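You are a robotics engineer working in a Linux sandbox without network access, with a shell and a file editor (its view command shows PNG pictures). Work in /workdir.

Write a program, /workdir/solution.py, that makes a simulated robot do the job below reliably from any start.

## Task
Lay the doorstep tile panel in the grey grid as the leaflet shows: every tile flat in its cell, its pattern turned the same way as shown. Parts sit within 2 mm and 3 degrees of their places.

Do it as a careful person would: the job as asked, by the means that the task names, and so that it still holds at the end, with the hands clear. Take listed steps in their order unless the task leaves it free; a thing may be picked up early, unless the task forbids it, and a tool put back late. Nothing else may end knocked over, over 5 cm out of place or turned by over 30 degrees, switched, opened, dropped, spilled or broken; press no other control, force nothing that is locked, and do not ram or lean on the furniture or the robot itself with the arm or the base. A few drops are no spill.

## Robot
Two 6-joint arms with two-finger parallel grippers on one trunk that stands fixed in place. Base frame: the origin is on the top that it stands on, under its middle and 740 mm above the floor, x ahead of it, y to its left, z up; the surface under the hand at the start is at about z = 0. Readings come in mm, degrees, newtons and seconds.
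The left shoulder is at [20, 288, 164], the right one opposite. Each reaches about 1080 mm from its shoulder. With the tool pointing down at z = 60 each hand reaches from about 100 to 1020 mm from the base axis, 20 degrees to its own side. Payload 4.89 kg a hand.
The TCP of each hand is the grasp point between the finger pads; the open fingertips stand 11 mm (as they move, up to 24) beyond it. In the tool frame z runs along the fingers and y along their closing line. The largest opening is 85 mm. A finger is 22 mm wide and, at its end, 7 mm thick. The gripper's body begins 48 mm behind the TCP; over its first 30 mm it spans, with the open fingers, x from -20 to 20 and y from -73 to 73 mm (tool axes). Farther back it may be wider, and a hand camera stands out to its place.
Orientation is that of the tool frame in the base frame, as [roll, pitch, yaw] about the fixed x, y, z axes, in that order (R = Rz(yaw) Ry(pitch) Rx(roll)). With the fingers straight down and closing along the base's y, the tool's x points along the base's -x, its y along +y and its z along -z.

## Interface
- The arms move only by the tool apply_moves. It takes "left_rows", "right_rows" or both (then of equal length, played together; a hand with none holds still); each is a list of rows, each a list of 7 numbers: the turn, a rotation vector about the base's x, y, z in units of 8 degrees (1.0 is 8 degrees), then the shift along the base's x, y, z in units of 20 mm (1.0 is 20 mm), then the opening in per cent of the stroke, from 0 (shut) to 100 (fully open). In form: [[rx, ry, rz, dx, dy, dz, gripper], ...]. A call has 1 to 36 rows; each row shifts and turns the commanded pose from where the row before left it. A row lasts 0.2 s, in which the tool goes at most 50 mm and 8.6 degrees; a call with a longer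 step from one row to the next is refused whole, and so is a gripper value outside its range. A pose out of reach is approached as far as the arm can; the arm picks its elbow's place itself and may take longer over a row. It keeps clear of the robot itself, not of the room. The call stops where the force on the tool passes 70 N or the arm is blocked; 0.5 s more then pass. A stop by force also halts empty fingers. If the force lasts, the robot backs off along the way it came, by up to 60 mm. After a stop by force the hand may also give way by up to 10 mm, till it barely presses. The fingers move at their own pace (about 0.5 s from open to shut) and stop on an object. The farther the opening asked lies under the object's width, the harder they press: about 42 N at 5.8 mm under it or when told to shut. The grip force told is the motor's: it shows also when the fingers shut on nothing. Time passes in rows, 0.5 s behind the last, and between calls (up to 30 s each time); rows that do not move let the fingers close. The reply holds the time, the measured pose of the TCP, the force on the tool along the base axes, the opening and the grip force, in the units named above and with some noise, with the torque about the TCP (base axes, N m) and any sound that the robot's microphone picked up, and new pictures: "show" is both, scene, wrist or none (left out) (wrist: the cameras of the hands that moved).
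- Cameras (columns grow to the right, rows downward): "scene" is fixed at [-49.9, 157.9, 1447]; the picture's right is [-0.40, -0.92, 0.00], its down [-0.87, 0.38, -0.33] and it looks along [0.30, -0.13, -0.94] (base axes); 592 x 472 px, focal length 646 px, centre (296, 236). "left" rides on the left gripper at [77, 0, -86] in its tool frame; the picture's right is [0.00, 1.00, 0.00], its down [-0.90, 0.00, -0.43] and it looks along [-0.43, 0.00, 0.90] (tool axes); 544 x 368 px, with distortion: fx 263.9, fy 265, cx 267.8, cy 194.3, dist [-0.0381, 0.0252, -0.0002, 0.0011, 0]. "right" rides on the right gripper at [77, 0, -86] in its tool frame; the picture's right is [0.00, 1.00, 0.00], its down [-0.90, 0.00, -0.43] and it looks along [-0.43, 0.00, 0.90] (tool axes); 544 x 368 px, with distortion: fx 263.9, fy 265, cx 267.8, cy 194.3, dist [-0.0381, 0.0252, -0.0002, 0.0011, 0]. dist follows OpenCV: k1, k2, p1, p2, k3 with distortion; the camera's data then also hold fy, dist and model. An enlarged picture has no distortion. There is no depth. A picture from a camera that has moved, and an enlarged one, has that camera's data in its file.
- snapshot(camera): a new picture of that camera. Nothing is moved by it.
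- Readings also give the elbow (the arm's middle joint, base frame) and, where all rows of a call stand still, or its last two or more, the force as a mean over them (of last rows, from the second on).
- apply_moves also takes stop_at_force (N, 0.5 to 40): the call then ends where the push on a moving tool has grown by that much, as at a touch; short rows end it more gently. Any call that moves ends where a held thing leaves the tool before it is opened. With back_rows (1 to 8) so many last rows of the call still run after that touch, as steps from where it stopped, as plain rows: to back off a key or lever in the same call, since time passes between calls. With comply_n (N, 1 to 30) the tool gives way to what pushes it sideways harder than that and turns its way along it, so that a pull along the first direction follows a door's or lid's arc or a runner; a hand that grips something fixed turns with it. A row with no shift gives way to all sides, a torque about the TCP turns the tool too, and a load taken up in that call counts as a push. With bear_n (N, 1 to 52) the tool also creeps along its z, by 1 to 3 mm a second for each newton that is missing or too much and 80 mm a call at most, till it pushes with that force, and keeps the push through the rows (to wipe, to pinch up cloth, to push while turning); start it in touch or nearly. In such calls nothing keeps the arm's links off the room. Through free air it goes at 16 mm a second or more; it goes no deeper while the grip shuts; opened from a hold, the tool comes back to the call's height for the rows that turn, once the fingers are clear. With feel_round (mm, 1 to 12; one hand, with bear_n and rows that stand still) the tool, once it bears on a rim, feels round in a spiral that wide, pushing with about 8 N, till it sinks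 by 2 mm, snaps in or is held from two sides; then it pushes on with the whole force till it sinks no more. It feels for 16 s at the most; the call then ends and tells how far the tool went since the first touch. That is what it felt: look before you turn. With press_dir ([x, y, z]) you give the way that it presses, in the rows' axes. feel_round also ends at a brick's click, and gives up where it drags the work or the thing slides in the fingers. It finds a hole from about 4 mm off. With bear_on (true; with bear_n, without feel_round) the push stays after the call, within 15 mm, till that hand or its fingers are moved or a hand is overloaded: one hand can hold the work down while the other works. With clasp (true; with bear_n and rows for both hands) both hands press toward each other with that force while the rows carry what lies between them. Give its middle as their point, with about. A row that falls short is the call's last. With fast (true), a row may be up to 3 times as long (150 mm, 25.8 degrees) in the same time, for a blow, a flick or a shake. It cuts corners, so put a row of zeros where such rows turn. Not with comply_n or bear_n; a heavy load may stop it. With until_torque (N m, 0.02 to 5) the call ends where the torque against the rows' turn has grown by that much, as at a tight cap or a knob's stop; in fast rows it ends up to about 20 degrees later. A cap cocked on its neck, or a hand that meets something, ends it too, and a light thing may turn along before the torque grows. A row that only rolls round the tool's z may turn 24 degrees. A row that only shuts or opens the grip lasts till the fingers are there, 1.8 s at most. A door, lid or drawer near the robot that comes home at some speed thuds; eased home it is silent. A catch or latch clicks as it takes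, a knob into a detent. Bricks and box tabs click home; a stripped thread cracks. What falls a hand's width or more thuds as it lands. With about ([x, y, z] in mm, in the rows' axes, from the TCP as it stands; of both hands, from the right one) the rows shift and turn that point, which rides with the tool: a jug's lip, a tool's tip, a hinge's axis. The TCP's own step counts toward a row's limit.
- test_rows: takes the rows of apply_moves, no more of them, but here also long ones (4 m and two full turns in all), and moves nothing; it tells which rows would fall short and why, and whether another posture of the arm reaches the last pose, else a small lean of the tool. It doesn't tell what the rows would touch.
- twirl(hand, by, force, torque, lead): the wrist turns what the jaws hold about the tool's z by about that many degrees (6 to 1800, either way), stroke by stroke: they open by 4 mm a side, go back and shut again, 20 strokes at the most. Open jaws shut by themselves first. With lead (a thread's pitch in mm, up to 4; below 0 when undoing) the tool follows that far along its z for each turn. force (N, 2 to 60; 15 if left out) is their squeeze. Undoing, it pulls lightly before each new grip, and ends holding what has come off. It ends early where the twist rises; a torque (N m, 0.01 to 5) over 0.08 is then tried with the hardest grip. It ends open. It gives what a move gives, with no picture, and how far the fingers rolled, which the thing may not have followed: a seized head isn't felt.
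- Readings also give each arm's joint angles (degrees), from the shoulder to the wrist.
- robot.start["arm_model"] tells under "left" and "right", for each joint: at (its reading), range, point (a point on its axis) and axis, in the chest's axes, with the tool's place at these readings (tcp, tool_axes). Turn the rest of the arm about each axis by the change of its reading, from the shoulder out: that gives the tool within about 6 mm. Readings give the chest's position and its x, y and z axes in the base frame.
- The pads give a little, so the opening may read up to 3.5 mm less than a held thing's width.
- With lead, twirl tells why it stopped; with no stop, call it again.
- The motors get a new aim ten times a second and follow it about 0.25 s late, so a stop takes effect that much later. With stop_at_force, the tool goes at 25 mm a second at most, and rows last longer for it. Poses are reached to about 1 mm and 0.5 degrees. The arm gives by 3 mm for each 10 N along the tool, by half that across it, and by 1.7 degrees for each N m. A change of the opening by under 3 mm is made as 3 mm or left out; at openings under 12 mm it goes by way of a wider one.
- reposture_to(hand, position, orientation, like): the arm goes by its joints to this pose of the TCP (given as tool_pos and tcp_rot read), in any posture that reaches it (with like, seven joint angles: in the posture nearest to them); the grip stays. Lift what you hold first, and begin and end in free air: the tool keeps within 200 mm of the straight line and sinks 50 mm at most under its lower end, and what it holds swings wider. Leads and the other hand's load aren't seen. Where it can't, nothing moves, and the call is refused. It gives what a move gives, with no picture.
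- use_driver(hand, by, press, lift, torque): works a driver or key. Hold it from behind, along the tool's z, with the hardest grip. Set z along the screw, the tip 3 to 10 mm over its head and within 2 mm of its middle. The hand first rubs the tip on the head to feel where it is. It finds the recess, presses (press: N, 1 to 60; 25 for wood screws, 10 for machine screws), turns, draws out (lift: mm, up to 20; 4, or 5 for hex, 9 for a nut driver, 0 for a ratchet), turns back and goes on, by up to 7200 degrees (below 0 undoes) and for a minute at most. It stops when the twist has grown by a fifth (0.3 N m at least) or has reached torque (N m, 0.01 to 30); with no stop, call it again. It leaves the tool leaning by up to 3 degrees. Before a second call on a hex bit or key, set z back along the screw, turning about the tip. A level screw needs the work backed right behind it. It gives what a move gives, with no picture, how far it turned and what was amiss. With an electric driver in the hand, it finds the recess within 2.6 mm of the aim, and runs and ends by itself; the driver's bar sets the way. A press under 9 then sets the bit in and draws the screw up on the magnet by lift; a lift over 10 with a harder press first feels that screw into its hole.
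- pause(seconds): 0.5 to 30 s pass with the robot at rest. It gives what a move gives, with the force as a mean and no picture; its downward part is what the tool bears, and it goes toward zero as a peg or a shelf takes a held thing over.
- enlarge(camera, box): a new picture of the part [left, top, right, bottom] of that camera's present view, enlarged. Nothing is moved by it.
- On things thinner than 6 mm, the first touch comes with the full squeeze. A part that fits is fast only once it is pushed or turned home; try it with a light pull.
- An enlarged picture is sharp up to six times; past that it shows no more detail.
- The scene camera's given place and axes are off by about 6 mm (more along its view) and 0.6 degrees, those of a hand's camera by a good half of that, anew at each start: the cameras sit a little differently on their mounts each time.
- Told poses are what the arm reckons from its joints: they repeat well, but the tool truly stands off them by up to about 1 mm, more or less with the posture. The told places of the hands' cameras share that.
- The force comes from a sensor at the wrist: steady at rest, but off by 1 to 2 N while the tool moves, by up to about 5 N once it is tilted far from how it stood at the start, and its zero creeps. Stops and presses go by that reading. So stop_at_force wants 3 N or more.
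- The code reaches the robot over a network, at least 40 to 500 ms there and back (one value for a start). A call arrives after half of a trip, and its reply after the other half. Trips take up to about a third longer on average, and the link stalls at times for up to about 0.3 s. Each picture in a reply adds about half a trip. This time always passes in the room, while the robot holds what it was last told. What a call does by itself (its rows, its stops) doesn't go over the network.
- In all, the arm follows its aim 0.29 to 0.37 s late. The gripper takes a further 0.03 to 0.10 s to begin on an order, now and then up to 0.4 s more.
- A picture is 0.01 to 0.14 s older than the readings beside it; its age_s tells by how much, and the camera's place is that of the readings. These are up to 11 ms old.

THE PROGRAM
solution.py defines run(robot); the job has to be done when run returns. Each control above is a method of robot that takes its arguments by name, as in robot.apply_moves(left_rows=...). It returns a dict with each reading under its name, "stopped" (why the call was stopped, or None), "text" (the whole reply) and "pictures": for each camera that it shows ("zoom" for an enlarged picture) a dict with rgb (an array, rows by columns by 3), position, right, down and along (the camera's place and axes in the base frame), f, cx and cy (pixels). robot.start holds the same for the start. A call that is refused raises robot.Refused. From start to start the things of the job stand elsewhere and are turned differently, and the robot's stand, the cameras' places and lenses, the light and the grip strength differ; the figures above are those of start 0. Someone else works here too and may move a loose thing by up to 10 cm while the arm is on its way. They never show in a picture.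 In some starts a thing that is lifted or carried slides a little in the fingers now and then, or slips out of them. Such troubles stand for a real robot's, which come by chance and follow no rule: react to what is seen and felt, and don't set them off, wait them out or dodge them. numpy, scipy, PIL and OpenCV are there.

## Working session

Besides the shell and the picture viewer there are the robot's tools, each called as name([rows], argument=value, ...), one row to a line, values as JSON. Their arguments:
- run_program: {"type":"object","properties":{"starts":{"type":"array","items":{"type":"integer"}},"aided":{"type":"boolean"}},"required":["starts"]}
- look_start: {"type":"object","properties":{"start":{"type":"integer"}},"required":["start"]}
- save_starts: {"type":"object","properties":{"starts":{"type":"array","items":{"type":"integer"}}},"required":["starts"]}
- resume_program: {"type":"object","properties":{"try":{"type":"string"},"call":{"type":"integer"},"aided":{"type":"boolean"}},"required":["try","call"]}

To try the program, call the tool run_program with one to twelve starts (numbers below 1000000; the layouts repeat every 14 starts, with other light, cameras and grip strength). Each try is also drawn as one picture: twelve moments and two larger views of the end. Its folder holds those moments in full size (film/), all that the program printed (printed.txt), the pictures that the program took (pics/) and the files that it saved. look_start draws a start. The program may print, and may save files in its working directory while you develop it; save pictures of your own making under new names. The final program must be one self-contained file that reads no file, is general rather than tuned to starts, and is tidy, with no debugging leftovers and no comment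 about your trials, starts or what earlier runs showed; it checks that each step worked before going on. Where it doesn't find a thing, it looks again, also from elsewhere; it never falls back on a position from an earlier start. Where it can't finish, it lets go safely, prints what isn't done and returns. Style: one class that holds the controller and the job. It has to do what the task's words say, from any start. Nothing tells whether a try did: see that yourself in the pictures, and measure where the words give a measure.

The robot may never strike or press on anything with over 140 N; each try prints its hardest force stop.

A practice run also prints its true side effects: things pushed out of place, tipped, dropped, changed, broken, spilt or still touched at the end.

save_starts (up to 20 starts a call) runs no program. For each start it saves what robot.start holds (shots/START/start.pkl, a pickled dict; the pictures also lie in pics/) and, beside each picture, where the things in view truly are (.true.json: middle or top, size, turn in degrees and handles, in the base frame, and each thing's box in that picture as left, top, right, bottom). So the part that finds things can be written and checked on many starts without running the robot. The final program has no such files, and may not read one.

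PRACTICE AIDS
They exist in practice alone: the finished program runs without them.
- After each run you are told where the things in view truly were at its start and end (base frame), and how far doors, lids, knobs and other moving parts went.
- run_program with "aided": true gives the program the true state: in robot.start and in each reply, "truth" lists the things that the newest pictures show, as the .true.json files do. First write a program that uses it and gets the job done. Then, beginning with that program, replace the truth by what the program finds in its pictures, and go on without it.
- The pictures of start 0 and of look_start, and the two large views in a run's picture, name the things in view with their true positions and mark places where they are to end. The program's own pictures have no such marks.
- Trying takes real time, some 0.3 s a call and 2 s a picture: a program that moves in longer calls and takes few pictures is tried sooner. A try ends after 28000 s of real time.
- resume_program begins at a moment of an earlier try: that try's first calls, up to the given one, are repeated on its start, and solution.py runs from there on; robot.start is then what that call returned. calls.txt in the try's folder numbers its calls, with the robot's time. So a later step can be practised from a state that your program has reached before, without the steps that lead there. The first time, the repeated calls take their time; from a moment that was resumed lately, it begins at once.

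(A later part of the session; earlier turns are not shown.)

View /workdir/runs/019_start43/film.png

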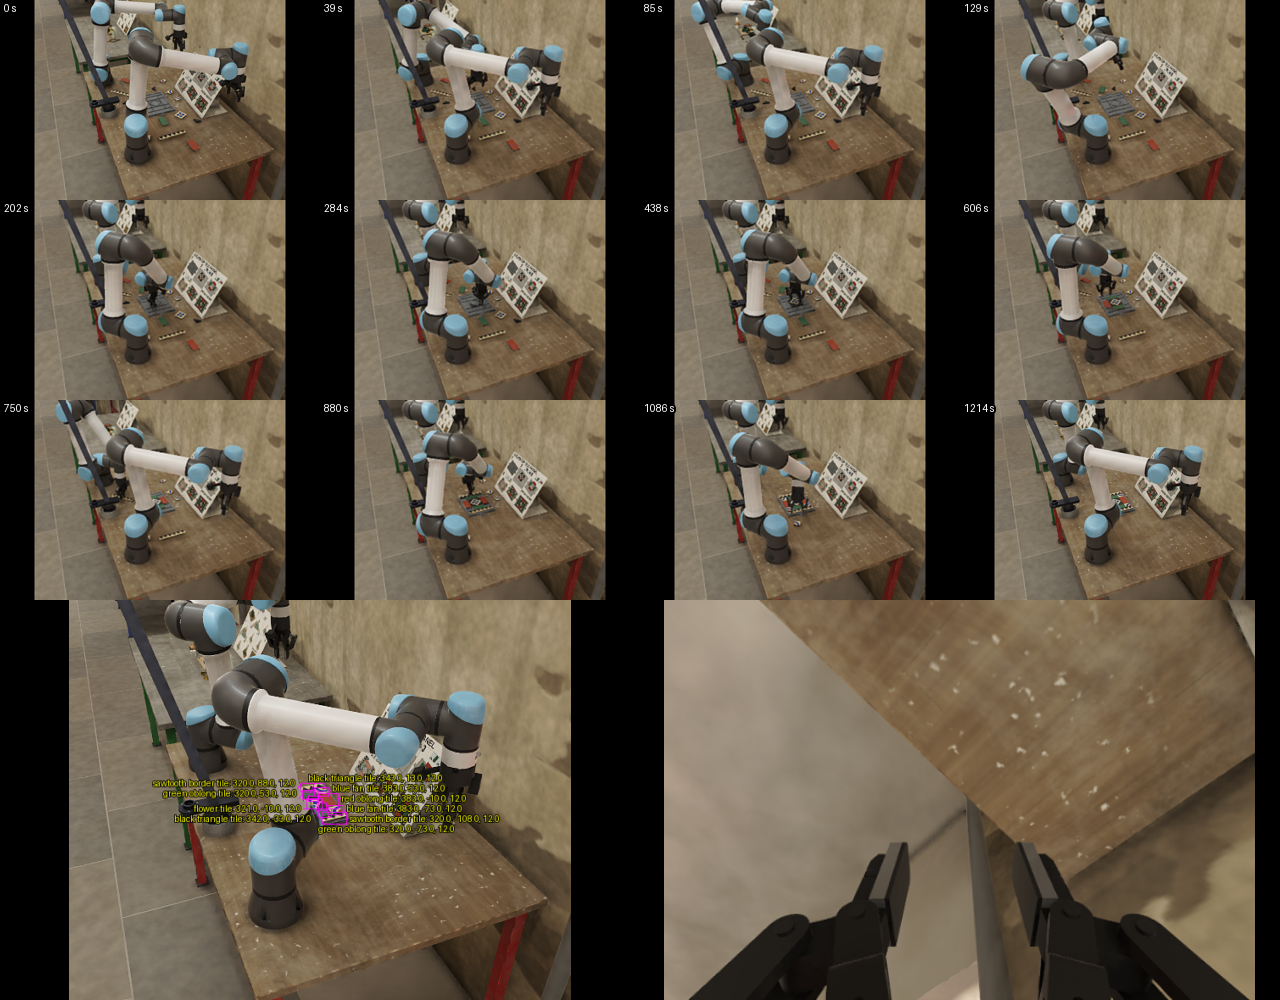

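```bash
cd /workdir/dev; wc -l a_head.py b_vision.py c_robot.py d_see.py e_job.py tail.py; cat build.sh; cat a_head.py
```

```text
  361 a_head.py
  250 b_vision.py
  287 c_robot.py
  216 d_see.py
  447 e_job.py
   62 tail.py
 1623 total
cd /workdir/dev; cat a_head.py b_vision.py c_robot.py d_see.py e_job.py > /tmp/main.py
if [ "$1" = final ]; then cp /tmp/main.py ../solution.py; else cat /tmp/main.py tail.py $1 > ../solution.py; fi
python3 -m py_compile ../solution.py; rm -rf ../__pycache__
"""Lays the doorstep tile panel in its grey grid, step by step as on the leaflet.

The hand cameras find the grid, the leaflet and the tiles. The tiles end 3 mm
apart, so each is held by the top few millimetres of its sides, measured in the
hand, lowered into the mouth of its cell, let go and then inspected.
Lengths are in mm, angles in degrees, poses are 4 x 4 matrices.
"""
import functools
import itertools
from types import SimpleNamespace

import cv2
import numpy as np
from scipy.ndimage import gaussian_filter1d
from scipy.optimize import least_squares
from scipy.spatial.transform import Rotation

# ------------------------------------------------------------------ the robot
SIDE = {"left": 1, "right": -1}
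OTHER = {"left": "right", "right": "left"}
UPPER_ARM, FOREARM, WRIST_LINK, WRIST_TO_TCP = 425.0, 392.0, 100.0, 242.0
UPPER_ARM_OFFSET, FOREARM_OFFSET, WRIST_OFFSET = 138.0, 7.0, 134.0
STROKE, FINGER_WIDTH = 85.0, 22.0
ROW_SHIFT, ROW_TURN, MAX_ROWS = 20.0, 8.0, 36
FINGERS_DOWN = np.diag([-1.0, 1.0, -1.0, 1.0])
HIGH = 330.0  # at this height the hand passes over everything on the table

# Balls (x, y, z, radius) that wrap the camera post between the arms.
POST_BALLS = np.array(
    [(0, 0, 12, 52), (0, 0, 50, 45), (-220, 0, 920, 140)]
    + [(-0.27 * rise, 0, 100 + rise, 22) for rise in range(0, 750, 25)], float)
POST_BAR_CENTRE, POST_BAR_HALF = (-20, 0, 91), (96, 29, 12)

# ----------------------------------------------------------------- the things
THICKNESS = 12.0
TABLE_TILE_TOP = 15.5  # a tile whose top is higher than this lies on something
RIB_TOP, RIB_HEIGHT = 11.0, 5.0
CELL_FLOOR = RIB_TOP - RIB_HEIGHT
LEAFLET_WIDTH, LEAFLET_LENGTH, LEAFLET_LEAN = 420.0, 297.0, 30.0
WORK_AREA = np.array([(-75.0, -625.0), (680.0, 625.0)])
GREY_AGAINST_WOOD = np.array([-0.12, -0.22, 0.0])
BEVEL = 0.2  # by so much a tile's flat top is smaller than its outline
GLINT = 0.6  # finer detail than this along an edge is only glint
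RIM = 9.0  # the width of the band around a thing that should look unlike it

# How far each coordinate of pose() may be off when a fit begins.
ON_TABLE = (8, 8, 0.2, 15, 0.1, 0.1)
ANYHOW = (8, 8, 6, 15, 8, 8)
IN_HAND = (3, 3, 0.1, 3, 0.1, 0.1)
IN_SEAT = (1, 1, 0.1, 1, 0.05, 0.05)
GRID_NEARBY = (1.2, 1.2, 0.4, 0.3, 0.1, 0.1)
MOUNT_SPREAD = (4, 4, 4, 0.4, 0.4, 0.4)

# -------------------------------------------------------------------- the job
SURVEY_SPOTS = [(360, 110), (420, 420), (170, 540), (100, 180)]  # and their mirror images
LOOK_BACK = 65.0  # this far back along the fingers, the camera has a tile in mid-picture
FINGER_ROOM = 14.0  # the opening beyond a tile's width
SQUEEZE = 10.0  # the opening asked under a tile's width
SHALLOW_GRIP = 4.0  # how far the fingertips reach down the sides of a tile that is to be laid
TOUCH_FORCE, RUB_FORCE, DRAG_FORCE = 4.0, 6.0, 9.0
DRAG_STROKE = 24
RUB_CIRCLES = (1.5, 1.5, 2.5, 2.5, 3.5, 1.5)
LEANS = (0, 15, 30, -15, 45, -30, 55)
ATTEMPTS = 20  # actions spent on one cell in one round
FRUITLESS_ROUNDS = 3
FELT_FLAT = (-2.5, 0.1)  # where a seated tile's top is felt, from where it should be


# ------------------------------------------------------------------- geometry
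def pose(x=0.0, y=0.0, z=0.0, yaw=0.0, pitch=0.0, roll=0.0):
    matrix = np.eye(4)
    matrix[:3, :3] = Rotation.from_euler("ZYX", [yaw, pitch, roll], degrees=True).as_matrix()
    matrix[:3, 3] = x, y, z
    return matrix


def coordinates(matrix):
    """The arguments of pose() that give this matrix."""
    return np.r_[matrix[:3, 3], Rotation.from_matrix(matrix[:3, :3]).as_euler("ZYX", degrees=True)]


def tool_pose(x, y, z, yaw=0.0, lean=0.0, roll=0.0):
    """The tool pointing down, leaning about the line on which the fingers close."""
    return pose(x, y, z, yaw, lean, roll) @ FINGERS_DOWN


def place(matrix, points):
    return np.asarray(points, float) @ matrix[:3, :3].T + matrix[:3, 3]


def raised(matrix, by):
    return pose(z=by) @ matrix


def wrap(angle, period=360.0):
    return (angle + period / 2) % period - period / 2


def turn_between(start, end):
    return Rotation.from_matrix(end[:3, :3] @ start[:3, :3].T).as_rotvec(degrees=True)


def distance(start, end):
    return np.linalg.norm(end[:3, 3] - start[:3, 3])


def close(start, end, shift, turn):
    return distance(start, end) < shift and np.linalg.norm(turn_between(start, end)) < turn


def straight(start, end, step):
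    """Evenly spaced poses on the short way from start to end."""
    turn, shift = turn_between(start, end), end[:3, 3] - start[:3, 3]
    count = int(max(np.linalg.norm(shift) / step, np.linalg.norm(turn) / ROW_TURN)) + 1
    parts = np.arange(1, count + 1)[:, None] / count
    poses = np.tile(start, (count, 1, 1))
    poses[:, :3, :3] = Rotation.from_rotvec(parts * turn, degrees=True).as_matrix() @ start[:3, :3]
    poses[:, :3, 3] += parts * shift
    return poses


def finger_reach(opening):
    """How far the fingertips stand beyond the TCP; they swing on a link."""
    return np.sqrt(57.05 ** 2 - (opening / 2 - 5) ** 2) - 32.7


def fingertip_height(tool, opening):
    """The height of the fingertips' lowest corner."""
    corners = np.c_[rectangle(FINGER_WIDTH, opening + 14), np.full(4, finger_reach(opening))]
    return place(tool, corners)[:, 2].min()


def hand_balls(opening):
    """Balls in the tool frame that wrap fingers (the first ten), palm, camera and wrist."""
    tip, knuckle = finger_reach(opening), 42 + 0.15 * opening
    finger = [(opening / 2 + 4, tip - 10, 11), (opening / 2 + 7, tip - 28, 13),
              (opening / 2 + 13, -22, 18), (knuckle, -48, 19), (knuckle, -74, 19)]
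    balls = [(0, side * y, z, radius) for y, z, radius in finger for side in (1, -1)]
    balls += [(0, 0, -68, 30), (82, 0, -92, 21), (55, 0, -105, 10), (-46, 0, -95, 25)]
    balls += [(0, 0, z, 42) for z in range(-105, -270, -32)]
    return np.array(balls, float)


def carried(poses, balls):
    """Balls that ride on the tool, at each of its poses."""
    centres = np.einsum("nij,bj->nbi", poses[:, :3, :3], balls[:, :3]) + poses[:, None, :3, 3]
    return np.concatenate([centres, np.broadcast_to(balls[:, 3:], (*centres.shape[:2], 1))], -1)


def ball_gaps(balls, others):
    """For each pose, the least gap between its balls and the others."""
    a, b = balls[..., :3], others[..., :3]
    squared = ((a ** 2).sum(-1)[..., :, None] + (b ** 2).sum(-1)[..., None, :]
               - 2 * a @ np.swapaxes(b, -1, -2))
    gaps = np.sqrt(np.maximum(squared, 0)) - balls[..., :, None, 3] - others[..., None, :, 3]
    return gaps.min((-1, -2))


def box_gaps(balls, box, half):
    """For each pose, the least gap between its balls and a box."""
    outside = np.abs(place(np.linalg.inv(box), balls[..., :3])) - half
    return (np.linalg.norm(np.maximum(outside, 0), axis=-1) - balls[..., 3]).min(-1)


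def behind_balls(eye, points, balls):
    """Which points the balls hide from the eye."""
    rays = points - eye
    length = np.linalg.norm(rays, axis=-1, keepdims=True)
    centres = balls[:, :3] - eye
    ahead = (rays / length) @ centres.T
    nearest = np.clip(ahead, 0, length)
    return ((centres ** 2).sum(-1) - 2 * ahead * nearest + nearest ** 2 < balls[:, 3] ** 2).any(-1)


def behind_solid(eye, points, frame, faces):
    """Which points a convex solid hides; a face is (outward normal, offset) in its frame."""
    to_frame = np.linalg.inv(frame)
    eye = place(to_frame, eye)
    room = faces[:, 3] - faces[:, :3] @ eye
    rate = (place(to_frame, points) - eye) @ faces[:, :3].T
    crossing = room / np.where(abs(rate) < 1e-9, 1e-9, rate)
    enters = np.where(rate <= -1e-9, crossing, 0).max(-1)
    return enters < np.where(rate > -1e-9, crossing, 1).min(-1).clip(max=1)


def box_faces(half):
    return np.c_[np.r_[np.eye(3), -np.eye(3)], np.r_[half, half]]


# ------------------------------------------------- the tiles and their cells
def rectangle(length, width):
    return np.array([(1, 1), (-1, 1), (-1, -1), (1, -1)]) * (length / 2, width / 2)


def disc(x, y, radius):
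    angles = np.radians(np.arange(0, 360, 7.5))
    return np.c_[np.cos(angles), np.sin(angles)] * radius + (x, y)


def side_faces(polygon):
    """The sides of a convex, anticlockwise polygon as (outward normal, offset)."""
    along = np.roll(polygon, -1, 0) - polygon
    normals = np.c_[along[:, 1], -along[:, 0]] / np.linalg.norm(along, axis=1)[:, None]
    return np.c_[normals, np.zeros(len(polygon)), (normals * polygon).sum(1)]


def signed_depth(faces, points):
    """How far points lie inside a polygon's sides (below 0: outside)."""
    sides = faces[faces[:, 2] == 0]
    return (sides[:, 3] - points[..., :2] @ sides[:, :2].T).min(-1)


def paint_at(layers, points):
    paint = np.full(points.shape[:-1], "", "U5")
    inside = signed_depth(side_faces(layers[0][1]), points) > 0
    for colour, polygon in layers:
        paint[inside & (signed_depth(side_faces(polygon), points) > 0)] = colour
    return paint


def edge_marks(layers, spacing):
    """Points on the outline and the pattern's edges, with normals and the colour they leave."""
    points, normals, colours = [], [], []
    for index, (_, polygon) in enumerate(layers):
        lengths = np.linalg.norm(np.roll(polygon, -1, 0) - polygon, axis=1)
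        starts = np.r_[0, np.cumsum(lengths)]
        for run in np.arange(spacing / 2, starts[-1], spacing):
            side = np.searchsorted(starts, run) - 1
            normal = side_faces(polygon)[side, :2]
            tangent = np.array([-normal[1], normal[0]])
            point = polygon[side] + (run - starts[side]) * tangent
            normal = normal if index == 0 else -normal
            beside = point + np.outer((-spacing / 2, 0, spacing / 2), tangent)
            before, after = (set(paint_at(layers, beside + way * normal)) for way in (-1.2, 1.2))
            if len(before) == len(after) == 1 and before != after and before != {""} \
                    and (index == 0 or after != {""}):
                points.append([*point, 0])
                normals.append([*normal, 0])
                colours += before
    return np.array(points), np.array(normals), np.array(colours)


def flat_shape(layers, period, grips=(), thickness=THICKNESS, spacing=2.5, bevel=BEVEL):
    """A prism whose top, at z = 0, is painted in layers; the first layer is its outline.

    It looks the same again after turning by the period. A grip is the yaw of a tool
    that holds it by two opposite sides.
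    """
    layers = [(colour, np.array(polygon, float)) for colour, polygon in layers]
    outline = layers[0][1]
    points, normals, leaves = edge_marks(layers, spacing)
    length, width = np.ptp(outline, axis=0)
    return SimpleNamespace(
        layers=layers, colours=list(dict.fromkeys(colour for colour, _ in layers)),
        corners=np.c_[outline, np.zeros(len(outline))], length=length, width=width,
        radius=np.linalg.norm(outline, axis=1).max(), period=period, grips=grips,
        faces=np.r_[side_faces(outline), [(0, 0, 1, 0), (0, 0, -1, thickness)]],
        points=points, normals=normals, leaves=leaves, spacing=spacing, bevel=bevel)


TWO_WAYS, FOUR_WAYS = (0, 180), (0, 90, 180, 270)
PETALS = [("blue", disc(x, y, 9.65)) for x, y in rectangle(22.6, 22.6)]
TEETH = [("black", [(x - 13.75, -12.5), (x + 13.75, -12.5), (x, 10)]) for x in np.arange(-2.5, 3) * 27.5]
SHAPES = {
    "triangle": flat_shape([("black", [(-26.08, -13.04), (26.08, -13.04), (0, 13.04)])], 360, TWO_WAYS),
    "flower": flat_shape([("cream", rectangle(56.4, 56.4)), *PETALS, ("cream", disc(0, 0, 7.8)),
                          ("red", disc(0, 0, 5.15))], 90, FOUR_WAYS),
    "green oblong": flat_shape([("green", rectangle(81, 39))], 180, TWO_WAYS),
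    "red oblong": flat_shape([("red", rectangle(81, 39))], 180, TWO_WAYS),
    "sawtooth": flat_shape([("cream", rectangle(165, 25)), *TEETH], 360, TWO_WAYS),
    "fan": flat_shape([("cream", rectangle(39, 39)), ("blue", disc(19.5, 19.5, 34.3)),
                       ("cream", disc(19.5, 19.5, 22.6)), ("red", disc(19.5, 19.5, 14.8))], 360, FOUR_WAYS),
    "grid": flat_shape([("grey", rectangle(242.4, 186.8)), ("floor", rectangle(224, 168))], 180,
                       thickness=RIB_TOP, spacing=6.0, bevel=0.0),
}
TILES = [kind for kind in SHAPES if kind != "grid"]
GRID, GRID_LUGS = SHAPES["grid"], side_faces(rectangle(290, 26))

# The leaflet's order: (tile, its top's pose over the middle of the grid's upper face).
SEATED = THICKNESS - RIB_HEIGHT
PANEL = (
    [("triangle", pose(yaw=yaw) @ pose(0, 44.24, SEATED)) for yaw in (45, 135, 225, 315)]
    + [("flower", pose(0, 0, SEATED, 45))]
    + [("green oblong", pose(yaw=yaw) @ pose(0, 63, SEATED)) for yaw in (90, 270)]
    + [("red oblong", pose(yaw=yaw) @ pose(0, 63, SEATED)) for yaw in (0, 180)]
    + [("sawtooth", pose(yaw=yaw) @ pose(0, 98, SEATED)) for yaw in (90, 270)]
    + [("fan", pose(yaw=yaw) @ pose(63, 63, SEATED)) for yaw in (0, 90, 180, 270)])


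def panel_shape(laid):
    """The grid with the laid tiles, whose edges are clearer than its own unless they are black."""
    tiles = [(SHAPES[tile.kind], tile.cell) for tile in laid if tile.kind != "triangle"]
    marks = [(GRID.points, GRID.normals, GRID.leaves)]
    marks += [(place(cell, shape.points[::3]), shape.normals[::3] @ cell[:3, :3].T, shape.leaves[::3])
              for shape, cell in tiles]
    points, normals, leaves = map(np.concatenate, zip(*marks))
    return SimpleNamespace(**{**vars(GRID), "points": points, "normals": normals, "leaves": leaves, "spacing": 4})


def around(frame, reach):
    return frame[:2, 3] + [[-reach], [reach]]


def same_looks(frame, period):
    return [frame @ pose(yaw=yaw) for yaw in range(0, 360, period)]


def nearest_turn(frame, like, period):
    return min(same_looks(frame, period), key=lambda turned: np.linalg.norm(turn_between(turned, like)))


def depth_in(tile, points):
    return signed_depth(SHAPES[tile.kind].faces, place(np.linalg.inv(tile.pose), points))


def tile_at(kind, frame):
    return SimpleNamespace(kind=kind, pose=frame)


def on_table(tile):
    return tile.pose[2, 3] < TABLE_TILE_TOP


def seen_at(height, view, tile):
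    """The level tile at that height which would show in the same spot of the picture."""
    eye, middle = view.camera[:3, 3], tile.pose[:3, 3]
    spot = eye + (middle - eye) * (eye[2] - height) / (eye[2] - middle[2])
    return tile_at(tile.kind, pose(*spot, coordinates(tile.pose)[3]))


def alike(tile, other, shift, turn):
    turned = nearest_turn(tile.pose, other.pose, SHAPES[tile.kind].period)
    return tile.kind == other.kind and close(turned, other.pose, shift, turn)


def collide(tile, other):
    """Whether two tiles can't both be where they are thought to be."""
    inside = max(depth_in(one, place(two.pose, 0.7 * SHAPES[two.kind].points)).max()
                 for one, two in ((tile, other), (other, tile)))
    return inside > 2 and abs(tile.pose[2, 3] - other.pose[2, 3]) < 3.5


def corner_shifts(kind, frame, goal):
    return place(frame, SHAPES[kind].corners) - place(goal, SHAPES[kind].corners)


def aside(kind, frame, goal):
    """How far the worst corner lies beside its place."""
    return np.linalg.norm(corner_shifts(kind, frame, goal)[:, :2], axis=1).max()


def carry_height(kind):
    """Of a carried tile's underside: clear of laid tiles, yet low, so that a fall does little."""
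    return 21 + SHAPES[kind].length / 22


def spine(kind, count):
    """Points along the middle of a tile's top, each about half its width from its ends."""
    shape = SHAPES[kind]
    return np.outer(np.linspace(-1, 1, count), ((shape.length - shape.width) / 2, 0, 0))
```

```bash
cd /workdir/dev; cat b_vision.py
```

```text
# -------------------------------------------------------------------- cameras
def camera_pose(picture):
    camera = np.eye(4)
    axes = np.array([picture["right"], picture["down"], picture["along"]]).T
    camera[:3, :3] = Rotation.from_matrix(axes).as_matrix()
    camera[:3, 3] = picture["position"]
    return camera


def camera_view(picture):
    return SimpleNamespace(
        image=np.asarray(picture["rgb"], np.float32), told=camera_pose(picture),
        focal=np.array([picture["f"], picture.get("fy") or picture["f"]]),
        centre=np.array([picture["cx"], picture["cy"]]) - 0.5,
        dist=np.zeros(5) if picture.get("dist") is None else np.array(picture["dist"]))


def project(camera, view, points):
    """Pixels of the points; those outside the lens's field come out far off the picture."""
    local = (points - camera[:3, 3]) @ camera[:3, :3]
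    x, y = np.moveaxis(local[..., :2] / np.maximum(local[..., 2:], 1), -1, 0).clip(-3, 3)
    k1, k2, p1, p2, k3 = view.dist
    r2 = np.minimum(x * x + y * y, 2)
    radial = 1 + r2 * (k1 + r2 * (k2 + r2 * k3))
    bent = [x * radial + 2 * p1 * x * y + p2 * (r2 + 2 * x * x),
            y * radial + 2 * p2 * x * y + p1 * (r2 + 2 * y * y)]
    return np.stack(bent, -1) * view.focal + view.centre


def sample(view, image, points, outside=0.0):
    """The values of an image of this view at a 2-d array of points."""
    pixels = project(view.camera, view, points).astype(np.float32)
    return cv2.remap(image, pixels, None, cv2.INTER_LINEAR, borderValue=(outside,) * 4)


def level_points(area, height, pixel):
    """A lattice of points, with rows along x, over a rectangle at that height."""
    x, y = np.meshgrid(*(np.arange(low, high, pixel) for low, high in np.transpose(area)))
    return np.dstack([x, y, np.full(x.shape, height)])


def ramp(values, low, high):
    return np.clip((values - low) / (high - low), 0, 1)


def tints(image):
    """Red over green, green over blue and brightness, all as logarithms."""
    red, green, blue = cv2.split(np.log(cv2.GaussianBlur(image, (0, 0), 0.7) + 4))
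    return cv2.merge([red - green, green - blue, (red + green + blue) / 3])


def colour_evidence(image, wood):
    """How much each pixel looks like each glaze, judged against the table's wood."""
    tint = tints(image)
    bare = np.linalg.norm(tint[..., :2] - wood[:2], axis=-1) < 0.06
    if bare.mean() > 0.05:
        wood = np.median(tint[bare], 0)
    warm, yellow, light = cv2.split((tint - wood - GREY_AGAINST_WOOD).astype(np.float32))
    red = ramp(warm, 0.19, 0.30)
    green = ramp(-warm, 0.05, 0.13) * ramp(yellow, -0.08, 0.0)
    blue = ramp(-warm - yellow, 0.12, 0.28) * ramp(-yellow, 0.0, 0.1)
    plain = (1 - red) * (1 - green) * (1 - blue)
    neutral = ramp(np.hypot(warm, yellow), 0.18, 0.09) * plain
    grey = ramp(np.hypot(warm + 0.03, yellow + 0.04), 0.2, 0.12)
    return {"red": red, "green": green, "blue": blue, "grey": grey, "floor": grey,
            "cream": ramp(light, 0.15, 0.35) * ramp(yellow, 0.0, 0.08) * plain,
            "black": neutral * ramp(light, 0.42, 0.27),
            "ground": ramp(np.hypot(warm - 0.12, yellow - 0.22), 0.24, 0.15),
            "white": ramp(light, 0.18, 0.36) * ramp(np.hypot(warm, yellow), 0.22, 0.14)}


@functools.cache
def template(kind, pixel):
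    """Weights, one layer per colour and a last one for the rim around the shape."""
    shape = SHAPES[kind]
    size = int((shape.radius + RIM) / pixel) + 1
    points = np.mgrid[-3 * size - 1:3 * size + 2, -3 * size - 1:3 * size + 2].T * pixel / 3
    paint, outside = paint_at(shape.layers, points), -signed_depth(shape.faces, points)
    layers = [paint == colour for colour in shape.colours] + [(outside > RIM / 3) & (outside < RIM)]
    shares = [0.6 / len(shape.colours)] * len(shape.colours) + [0.4]
    fine = np.dstack([9 * share * layer / layer.sum() for share, layer in zip(shares, layers)])
    return cv2.resize(fine.astype(np.float32), (2 * size + 1,) * 2, interpolation=cv2.INTER_AREA)


def best_matches(kind, maps, pixel):
    """Where a shape fits maps of colour evidence: (score, row, column, yaw) for each peak."""
    shape, weights = SHAPES[kind], template(kind, pixel)
    own = [maps[colour] for colour in shape.colours]
    evidence = cv2.merge(own + [maps["ground"] * (1 - own[0])])
    step = np.clip(np.degrees(2 * pixel / shape.radius), 2, 12)
    yaws = np.linspace(0, shape.period, int(shape.period / step), endpoint=False)
    size = len(weights) // 2
    turned = [cv2.warpAffine(weights, cv2.getRotationMatrix2D((size, size), -yaw, 1), weights.shape[:2])
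              for yaw in yaws]
    any_way = np.mean(turned, 0)
    likely = np.ones(own[0].shape, bool)
    for layer, colour in enumerate(own):
        expected = (any_way[..., layer] * weights[..., layer]).sum() / weights[..., layer].max()
        likely &= cv2.filter2D(colour, -1, any_way[..., layer], borderType=cv2.BORDER_CONSTANT) > 0.45 * expected
    evidence = np.pad(evidence, ((size, size), (size, size), (0, 0)))
    matches = []
    for left, top, width, height, _ in cv2.connectedComponentsWithStats(likely.astype(np.uint8))[2][1:]:
        window = evidence[top:top + height + 2 * size, left:left + width + 2 * size]
        scores = np.array([cv2.matchTemplate(window, weight, cv2.TM_CCORR) for weight in turned])
        best = scores.max(0)
        peaks = (best > 0.7) & (best == cv2.dilate(best, np.ones((int(size * 1.4),) * 2)))
        matches += [(best[row, column], top + row, left + column, yaws[scores[:, row, column].argmax()])
                    for row, column in np.argwhere(peaks)]
    return matches


def outline_matches(kind, image, seen, pixel):
    """Like best_matches, but for a plain tile's edges alone, whatever its colour."""
    shape = SHAPES[kind]
    size = int(shape.radius / pixel) + 2
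    light = cv2.GaussianBlur(np.log(image + 8), (0, 0), 0.7)
    slopes = np.stack([cv2.Sobel(light, -1, dx, 1 - dx) / (8 * pixel) for dx in (1, 0)], -1)
    slopes *= cv2.erode(seen.astype(np.uint8), np.ones((5, 5)))[..., None, None]

    @functools.cache
    def steps(facing):
        if facing is None:
            step = np.where(seen, np.linalg.norm(slopes, axis=(2, 3)), 1)
        else:
            across, along = np.moveaxis(np.linalg.norm(slopes @ pose(yaw=facing)[:2, :2], axis=2), -1, 0)
            step = cv2.dilate((across - 1.5 * along).clip(0), np.ones((3, 3)))
        return np.pad(step / (step + 0.05), size)

    def mean_step(points, facing=None):
        offsets = np.rint(points[:, :2] / pixel).astype(int) + size
        return sum(steps(facing)[y:y + len(seen), x:x + len(seen[0])] for x, y in offsets) / len(points)

    middle = shape.corners.mean(0)
    inner = np.r_[0.3 * (shape.points[::3] - middle), 0.65 * (shape.points[::2] - middle)] + middle
    facings = np.degrees(np.arctan2(shape.normals[:, 1], shape.normals[:, 0])).round()
    yaws, scores = np.arange(0, shape.period, 7.5), []
    for yaw in yaws:
        rim = place(pose(yaw=yaw), shape.points)
        sides = [mean_step(rim[facings == facing], (facing + yaw) % 180) for facing in set(facings)]
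        scores.append((np.min(sides, 0) + np.mean(sides, 0)) / 2 - mean_step(place(pose(yaw=yaw), inner)))
    best, turn = np.max(scores, 0), yaws[np.argmax(scores, 0)]
    peaks = (best > 0.3) & (best == cv2.dilate(best, np.ones((int(size * 0.7),) * 2)))
    return [(best[row, column], row, column, turn[row, column]) for row, column in np.argwhere(peaks)]


def visible(view, points):
    """Which points lie in the picture with nothing in front of them."""
    eye = view.camera[:3, 3]
    pixels = project(view.camera, view, points)
    seen = ((pixels > 2) & (pixels < np.array(view.image.shape[1::-1]) - 3)).all(-1)
    hidden = behind_balls(eye, points[seen], view.blockers)
    for frame, faces in view.solids + [(tile.pose, SHAPES[tile.kind].faces) for tile in view.tiles]:
        hidden |= behind_solid(eye, points[seen], frame, faces)
    seen[seen] = ~hidden
    return seen


def find_edges(view, shape, frame, reach, feet):
    """Looks across each edge mark of a shape at that pose for the step in colour.

    With feet, the lower edges of the walls that face the camera are looked for too.
    """
    eye = place(np.linalg.inv(frame), view.camera[:3, 3])
    normals, leaves = shape.normals, shape.leaves
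    outline = signed_depth(shape.faces, shape.points) < 0.1
    marks = shape.points - shape.bevel * normals * outline[:, None]
    if feet:
        wall = outline & (((eye - marks) * normals).sum(1) > 0.2 * eye[2])
        marks = np.r_[marks, shape.points[wall] - (0, 0, shape.faces[-1, 3])]
        normals, leaves = np.r_[normals, normals[wall]], np.r_[leaves, [""] * wall.sum()]
    seen = visible(view, place(frame, marks[:, None] + normals[:, None] * [[-1.5], [1.5]])).all(1)
    marks, normals, leaves = marks[seen], normals[seen], leaves[seen]
    if not seen.any():
        return None
    tangents = np.cross(normals, (0, 0, 1))
    grain = np.linalg.norm(eye - marks, axis=1).mean() / view.focal[0]
    step, reach = max(grain, GLINT) / 3, max(reach, 1.5 * grain)
    count = int(reach / step) + 9
    across = np.arange(-count, count + 1) * step
    lines = marks[:, None] + across[:, None] * normals[:, None]
    profile = np.mean([sample(view, view.image, place(frame, lines + along * tangents[:, None]))
                       for along in np.linspace(-0.4, 0.4, 5) * shape.spacing], 0)
    slope = 3 * np.linalg.norm(gaussian_filter1d(profile, 2, axis=1, order=1), axis=-1)

    # Of several steps, the right one is that which leaves the colour found farther in. Gloss varies
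    # over a tile, so the colour of the whole and that of the neighbourhood both count.
    inner = sample(view, view.image, place(frame, marks - shape.spacing * 0.7 * normals)[None])[0]
    leaving = np.ones_like(slope)
    for colour in set(leaves) - {""}:
        group = leaves == colour
        nearby = np.linalg.norm(marks[group, None] - marks[group], axis=-1).argsort(1)[:, :7]
        expected = np.stack([np.median(inner[group], 0) + 0 * inner[group], np.median(inner[group][nearby], 1)])
        unlike = np.linalg.norm(np.roll(profile[group], 7, 1) - expected[:, :, None], axis=-1)
        unlike /= 8 + 0.12 * np.linalg.norm(expected, axis=-1, keepdims=True)
        leaving[group] = 1 / (1 + unlike.min(0) ** 2)
    peaks = (slope >= np.roll(slope, 1, 1)) & (slope > np.roll(slope, -1, 1)) & (abs(across) <= reach)
    merit = peaks * slope / (slope + 10) * leaving * np.exp(-0.5 * (across / reach) ** 2)
    index = merit[:, 1:-1].argmax(1) + 1
    before, at, after = (slope[np.arange(len(marks)), index + shift] for shift in (-1, 0, 1))
    offset = across[index] + step * 0.5 * (before - after) / np.minimum(before + after - 2 * at, -1e-6)
    found = (merit.max(1) > 0.03) & (at > 2.5)
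    points = marks + np.where(found, offset, 0)[:, None] * normals
    pixels = project(view.camera, view, place(frame, points))
    along = project(view.camera, view, place(frame, points + tangents)) - pixels
    return SimpleNamespace(
        view=view, marks=marks, pixels=pixels, found=found, grain=grain,
        weight=found * at / (at + 5) * np.where(leaves == "", 0.5, 1),
        across=along[:, ::-1] * (1, -1) / np.linalg.norm(along, axis=1)[:, None] * grain)


def fit_shape(views, shape, start, spread, reaches, feet=False, mount_spread=(), hints=None):
    """The pose near start at which a shape's edges fit the pictures best.

    The spreads say how far each coordinate may be off. With mount_spread the views' camera
    is corrected as well, and hints say where each view shows the shape before that.
    The support is the share of the top's edges in view that fit.
    """
    spreads = np.r_[spread, mount_spread]
    values = np.zeros(len(spreads))
    cameras = {id(view): view.camera for view in views}

    def misses(values):
        frame, mount = start @ pose(*values[:6]), pose(*values[6:])
        return np.concatenate([
            ((project(cameras[id(edge.view)] @ mount, edge.view, place(frame, edge.marks))
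              - edge.pixels) * edge.across).sum(1) for edge in edges])

    def costs(values):
        miss = misses(values)
        return np.r_[weights * miss / np.hypot(1, miss / outlying) / 0.15, values / spreads]

    for reach in reaches:
        frames = hints or [start @ pose(*values[:6])] * len(views)
        edges = [find_edges(view, shape, frame, reach, feet) for view, frame in zip(views, frames)]
        edges = [edge for edge in edges if edge]
        if not edges:
            return SimpleNamespace(pose=start, mount=np.eye(4), support=0.0, shown=0.0)
        weights = np.concatenate([edge.weight for edge in edges])
        outlying, hints = 20 if hints else max(reach / 2.5, 0.7), None
        values = least_squares(costs, values, x_scale=spreads.clip(max=1), max_nfev=12).x
        for view in views:
            view.camera = cameras[id(view)] @ pose(*values[6:])
    tolerance = np.concatenate([edge.found * (0.3 + 0.5 * max(edge.grain, GLINT)) for edge in edges])
    top = np.concatenate([edge.marks[:, 2] >= 0 for edge in edges])
    return SimpleNamespace(
        pose=start @ pose(*values[:6]), mount=pose(*values[6:]),
        support=(abs(misses(values)) < tolerance)[top].sum() / max(top.sum(), 1),
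        shown=max((edge.marks[:, 2] >= 0).sum() for edge in edges) / len(shape.points))
```

```bash
cd /workdir/dev; cat c_robot.py
```

```text
class TileLayer:
    """Drives both arms and lays the panel."""

    def __init__(self, robot):
        self.robot, self.reading = robot, robot.start
        model, chest = robot.start["arm_model"], np.array(robot.start["chest position"])
        axes = np.array(robot.start["chest axes"])
        self.base = {hand: chest + model[hand]["point"][0] @ axes for hand in SIDE}
        self.joint_range = {hand: np.delete(model[hand]["range"], 2, 0) for hand in SIDE}
        self.lens = {hand: camera_view(robot.start["pictures"][hand]) for hand in SIDE}
        self.nominal_mount = {hand: np.linalg.inv(self.tool(hand)) @ self.lens[hand].told for hand in SIDE}
        self.mount_error = {hand: np.eye(4) for hand in SIDE}
        self.opening = {hand: STROKE for hand in SIDE}
        self.held = {hand: None for hand in SIDE}
        self.wood, self.grid = {}, {}  # as each hand's camera sees them
        self.leaflet = self.site = self.last_seen = None
        self.loose, self.laid = [], []
        self.shunned = []  # ways of holding a tile that didn't get it into the present cell
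        self.random = np.random.default_rng(0)

    # ---------------------------------------------------------- arm model
    def tool(self, hand):
        roll, pitch, yaw = self.reading[hand + "_tcp_rot"]
        return pose(*self.reading[hand + "_tool_pos"], yaw, pitch, roll)

    def width(self, hand):
        return min(self.reading[hand + "_grip_width"], STROKE)

    def posture(self, hand, poses, opening=STROKE):
        """Joint angles and wrapping balls of an arm (elbow up) for each tool pose."""
        side, base = SIDE[hand], self.base[hand]
        poses = np.asarray(poses).reshape(-1, 4, 4)
        up = np.array([0.0, 0.0, 1.0])
        along = poses[:, :3, 2]
        centre = poses[:, :3, 3] - WRIST_TO_TCP * along - base
        radius = np.hypot(centre[:, 0], centre[:, 1])
        swing = np.arctan2(centre[:, 1], centre[:, 0]) + side * np.arcsin(
            np.minimum(WRIST_OFFSET / radius, 1))
        ahead = np.stack([np.cos(swing), np.sin(swing), 0 * swing], -1)
        inward = -side * np.cross(up, ahead)
        link = -side * np.cross(along, inward)
        link /= np.linalg.norm(link, axis=-1, keepdims=True)
        wrist = centre - WRIST_LINK * link
        out, high = (wrist * ahead).sum(-1), wrist[:, 2]
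        bend = (out ** 2 + high ** 2 - UPPER_ARM ** 2 - FOREARM ** 2) / (2 * UPPER_ARM * FOREARM)
        elbow = np.arccos(np.clip(bend, -1, 1))
        shoulder = np.arctan2(out, high) - np.arctan2(
            FOREARM * np.sin(elbow), UPPER_ARM + FOREARM * np.cos(elbow))
        joints = np.degrees(np.stack([
            -side * swing, shoulder, elbow,
            shoulder + elbow + np.arctan2(link[:, 2], (link * ahead).sum(-1)),
            np.arccos(np.clip((along * inward).sum(-1), -1, 1)),
            -side * np.arctan2((link * poses[:, :3, 1]).sum(-1), -(link * poses[:, :3, 0]).sum(-1)),
        ], -1))
        low, top = self.joint_range[hand].T
        angles_left = np.c_[joints - low - 3, top - 3 - joints, joints[:, 2] - 14, 70 - abs(joints[:, 4] - 90)]
        slack = np.minimum(3 * angles_left.min(1), radius - WRIST_OFFSET - 15)

        def chain(start, end, count, size):
            points = np.stack([start + t * (end - start) for t in np.linspace(0, 1, count)], 1)
            return np.concatenate([base + points, np.full((len(poses), count, 1), size)], -1)

        knee = UPPER_ARM * (np.sin(shoulder)[:, None] * ahead + np.cos(shoulder)[:, None] * up)
        wrist_root = wrist - (WRIST_OFFSET - FOREARM_OFFSET) * inward
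        arm = SimpleNamespace(
            joints=joints, slack=np.where(slack > -9, slack, -np.inf),
            shoulder=chain(40 * inward, 158 * inward, 4, 61),
            upper=chain(UPPER_ARM_OFFSET * inward, UPPER_ARM_OFFSET * inward + knee, 11, 52),
            elbow=chain(knee + 20 * inward, knee + 147 * inward, 4, 58),
            forearm=chain(knee + FOREARM_OFFSET * inward, wrist_root - 20 * inward, 10, 43),
            wrist=np.concatenate([chain(wrist_root, wrist - 35 * inward, 3, 42),
                                  chain(wrist - 10 * link, wrist + 62 * link, 3, 42)], 1),
            hand=carried(poses, hand_balls(opening)))
        arm.links = np.concatenate([arm.shoulder, arm.upper, arm.elbow, arm.forearm, arm.wrist], 1)
        return arm

    def pedestal(self, hand):
        x, y, _ = self.base[hand]
        rings = [(5, 76), (45, 78), (75, 76), (105, 70), (140, 62), (180, 61)]
        return np.array([(x, y, z, radius) for z, radius in rings])

    def arm_balls(self, hand, tool):
        arm = self.posture(hand, tool)
        return np.concatenate([self.pedestal(hand), arm.links[0], arm.hand[0]])

    def boxes(self):
        """The post's bar, and the leaflet with its stand (or wherever they might be)."""
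        bar = pose(*POST_BAR_CENTRE), POST_BAR_HALF
        if self.leaflet is None:
            return [bar, (pose(600, 0, 140), (200, 500, 140))]
        middle = self.leaflet @ pose(LEAFLET_LENGTH / 2, 0, -85)
        return [bar, (middle, (LEAFLET_LENGTH / 2 + 3, LEAFLET_WIDTH / 2, 85))]

    def clearance(self, hand, poses, opening, other_tool=None):
        """For each pose, the room to spare beyond the safety margins (below 0: unsafe)."""
        arm = self.posture(hand, poses, opening)
        end = np.concatenate([arm.wrist, arm.hand], 1)
        moving = np.concatenate([arm.links, arm.hand], 1)
        other = OTHER[hand]
        other_arm = self.arm_balls(other, self.tool(other) if other_tool is None else other_tool)
        gaps = [ball_gaps(end, self.pedestal(hand)) - 21, ball_gaps(end, arm.shoulder) - 16,
                ball_gaps(end, arm.upper) - 42, ball_gaps(arm.hand, arm.forearm) - 24,
                ball_gaps(moving, other_arm) - 42]
        if self.held[hand] is not None:
            load = carried(np.asarray(poses).reshape(-1, 4, 4), self.held[hand].balls)
            gaps.append(ball_gaps(load, self.pedestal(hand)))
            moving = np.concatenate([moving, load], 1)
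        gaps += [ball_gaps(moving, POST_BALLS) - 8, ball_gaps(arm.links, POST_BALLS) - 30]
        gaps += [box_gaps(moving, box, half) - 8 for box, half in self.boxes()]
        if self.leaflet is not None:
            gaps.append(self.leaflet[0, 3] + 210 - (moving[..., 0] + moving[..., 3]).max(1))
        over_table = (end[..., 2] - end[..., 3])[:, 10:].min(1) - 14
        return np.min([*gaps, arm.slack, np.where(over_table > 0, np.inf, over_table)], 0)

    # ------------------------------------------------------------- motion
    def rows(self, hand, poses):
        grip, rows = 100 * self.opening[hand] / STROKE, []
        for last, target in zip([self.tool(hand), *poses], poses):
            shift = target[:3, 3] - last[:3, 3]
            rows.append([*turn_between(last, target) / ROW_TURN, *shift / ROW_SHIFT, grip])
        return np.array(rows).tolist()

    def play(self, hand, poses, rest=2, **options):
        """Runs through the poses and rests for some rows; tells whether nothing stopped it."""
        rows = self.rows(hand, [*poses] + [poses[-1]] * rest)
        for first in range(0, len(rows), MAX_ROWS):
            options[hand + "_rows"] = rows[first:first + MAX_ROWS]
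            self.reading = self.robot.apply_moves(**options)
            if self.reading["stopped"]:
                return False
        return True

    def slide(self, hand, goal, step=25.0, **options):
        return self.play(hand, straight(self.tool(hand), goal, step), **options)

    def set_opening(self, hand, opening):
        self.opening[hand] = float(np.clip(opening, 0, STROKE))
        self.play(hand, [self.tool(hand)])

    def unwound(self, hand, tool):
        """The tool's coordinates, with the yaw counted as the wrist is wound."""
        values = coordinates(tool @ FINGERS_DOWN)
        joints = self.posture(hand, tool).joints[0]
        wound = SIDE[hand] * (joints[5] - joints[0])
        values[3] = wound + wrap(values[3] - wound)
        return values

    def detours(self, hand, start, goal):
        """Ways from start to goal as lists of coordinates, the plainest first."""
        side = SIDE[hand]
        hubs = [(330, 120), (330, 330), (220, 150), (400, 500)]
        for lift in (0, 60, 150, HIGH):
            height = min(max(start[2], goal[2]) + lift, max(start[2], goal[2], HIGH))
            ends = [np.r_[stop[:2], height, stop[3:]] for stop in (start, goal)]
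            for chosen in [[]] + [[hub] for hub in hubs] + list(itertools.permutations(hubs, 2)):
                yaws = np.linspace(start[3], goal[3], len(chosen) + 2)[1:]
                vias = [np.array([x, side * y, height, yaw, 0, 0]) for (x, y), yaw in zip(chosen, yaws)]
                yield [start, *vias, goal]
                yield [start, ends[0], *vias, ends[1], goal]
        spread = np.array([120, 120, 0, 50, 15, 0])
        for _ in range(300):
            vias = [end + spread * self.random.normal(size=6) for end in (start, goal)]
            for via in vias:
                via[2] += self.random.uniform(0, 200)
            yield [start, *vias, goal]

    def route(self, hand, goal):
        """Poses that lead safely to the goal, or None."""
        opening = max(self.opening[hand], self.width(hand))
        allowed = min(0, self.clearance(hand, self.tool(hand), opening)[0] - 1)
        if self.clearance(hand, goal, opening)[0] < allowed:
            return None
        step, refusals = 45 if self.held[hand] is None else 30, 0
        for stops in self.detours(hand, self.unwound(hand, self.tool(hand)), self.unwound(hand, goal)):
            path = []
            for start, end in zip(stops, stops[1:]):
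                change = end - start
                turn = np.hypot(abs(change[3]) + abs(change[5]), change[4])
                count = max(np.linalg.norm(change[:3]) / step, turn / ROW_TURN)
                path += list(np.linspace(start, end, int(np.ceil(count)) + 1)[1:])
            poses = np.array([tool_pose(*values) for values in path] or [goal])
            winding = np.diff(self.posture(hand, [self.tool(hand), *poses]).joints[:, 5])
            if abs(winding).max() < 90 and self.clearance(hand, poses, opening).min() >= allowed:
                if self.in_reach(hand, poses):
                    return poses
                refusals += 1
                if refusals == 4:
                    break
        return None

    def in_reach(self, hand, poses):
        """Whether the robot's own guard lets the tool through these poses."""
        poses = poses[::-1][::len(poses) // MAX_ROWS + 1][::-1]
        try:
            reply = self.robot.test_rows(**{hand + "_rows": self.rows(hand, poses)})
        except self.robot.Refused:
            return False
        return "fall short" not in reply["text"]

    def go(self, hand, goal):
        """Moves along a safe route; tells whether the tool arrived."""
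        poses = self.route(hand, goal)
        if poses is None:
            return False
        self.play(hand, poses)
        return close(self.tool(hand), goal, 4, 2)

    def parking(self, hand):
        side = SIDE[hand]
        return tool_pose(*self.base[hand][:2] + (380, side * 190), HIGH, side * 45)

    def parked(self, hand):
        return close(self.tool(hand), self.parking(hand), 10, 5)

    def by_turn(self, hand, tools):
        """The tool poses in the order of how little the wrist has to turn."""
        here = self.unwound(hand, self.tool(hand))[3]
        return sorted(tools, key=lambda tool: abs(self.unwound(hand, tool)[3] - here))

    def park(self, hand):
        return self.parked(hand) or self.go(hand, self.parking(hand))

    def rise(self, hand):
        tool = self.tool(hand)
        self.slide(hand, raised(tool, max(HIGH - tool[2, 3], 0)))

    # ------------------------------------------------------------ cameras
    def furnish(self, view, hand, tool):
        """Tells a view where its camera stands and what may be in its way."""
        width, other = self.width(hand), OTHER[hand]
        arm = self.posture(hand, tool, width)
        view.hand, view.tool, view.camera = hand, tool, view.told @ self.mount_error[hand]
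        view.blockers = np.concatenate([arm.links[0], arm.hand[0, 4:11], self.pedestal(hand), POST_BALLS,
                                        self.arm_balls(other, self.tool(other))])
        fingers = [(tool @ pose(0, side * (width / 2 + 7), finger_reach(width) - 25), (12.5, 8, 26))
                   for side in (1, -1)]
        boxes = fingers + self.boxes()[:2 if self.leaflet is not None else 1]
        view.solids = [(box, box_faces(half)) for box, half in boxes]
        view.tiles = [tile_at(tile.kind, raised(tile.pose, -1.5)) for tile in self.laid]
        return view

    def look(self, hand, box=None):
        if box is None:
            reply = self.robot.snapshot(camera=hand)
        else:
            reply = self.robot.enlarge(camera=hand, box=[float(side) for side in box])
        return self.furnish(camera_view(*reply["pictures"].values()), hand, self.tool(hand))

    def aimed(self, hand, target, reach, yaw, lean):
        """The tool pose that shows the target above the fingers, from that far."""
        tool = tool_pose(0, 0, 0, yaw, lean)
        tool[:3, 3] = target - place(tool @ self.nominal_mount[hand], (0, -0.12 * reach, reach))
        return tool

    def look_closely(self, hand, kind, frame, margin):
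        """An enlarged picture of the place where a tile should be."""
        view = self.imagined(hand, self.tool(hand))
        corners = np.r_[SHAPES[kind].corners, SHAPES[kind].corners - (0, 0, THICKNESS)]
        pixels = project(view.camera, view, place(frame, corners))
        size = np.array(view.image.shape[1::-1])
        border = margin * view.focal[0] / distance(view.camera, frame)
        half = ((np.ptp(pixels, axis=0) / 2 + border) / size).max() * size
        if half[0] > 0.4 * size[0]:
            return self.look(hand)
        middle = np.clip((pixels.min(0) + pixels.max(0)) / 2, half, size - half)
        return self.look(hand, [*np.floor(middle - half).clip(0), *np.floor(middle + half)])

    def imagined(self, hand, tool):
        """The view that the camera would have with the tool at that pose."""
        view = SimpleNamespace(**{**vars(self.lens[hand]), "told": tool @ self.nominal_mount[hand]})
        return self.furnish(view, hand, tool)

    def peer(self, hand, target, reach, radius, chance=0.0):
        """Moves the camera to where it sees most around the target; tells whether it could."""
        spots = np.r_[disc(*target[:2], radius)[::2], disc(*target[:2], radius / 2)[::2]]
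        spots = np.c_[spots, np.full(len(spots), target[2])]
        here, options = self.unwound(hand, self.tool(hand)), []
        self.park(OTHER[hand])
        for yaw, lean in itertools.product(range(0, 360, 30), (-10, 5, 20)):
            tool = self.aimed(hand, np.asarray(target, float), reach, yaw, lean)
            if self.clearance(hand, tool, self.opening[hand])[0] > 0:
                share = visible(self.imagined(hand, tool), spots).mean()
                effort = abs(self.unwound(hand, tool)[3] - here[3]) / 4000 + abs(lean - 15) / 1000
                options.append((share - effort + chance * self.random.random(), tool))
        options.sort(key=lambda option: -option[0])
        return any(self.go(hand, tool) for _, tool in options[:6])
```

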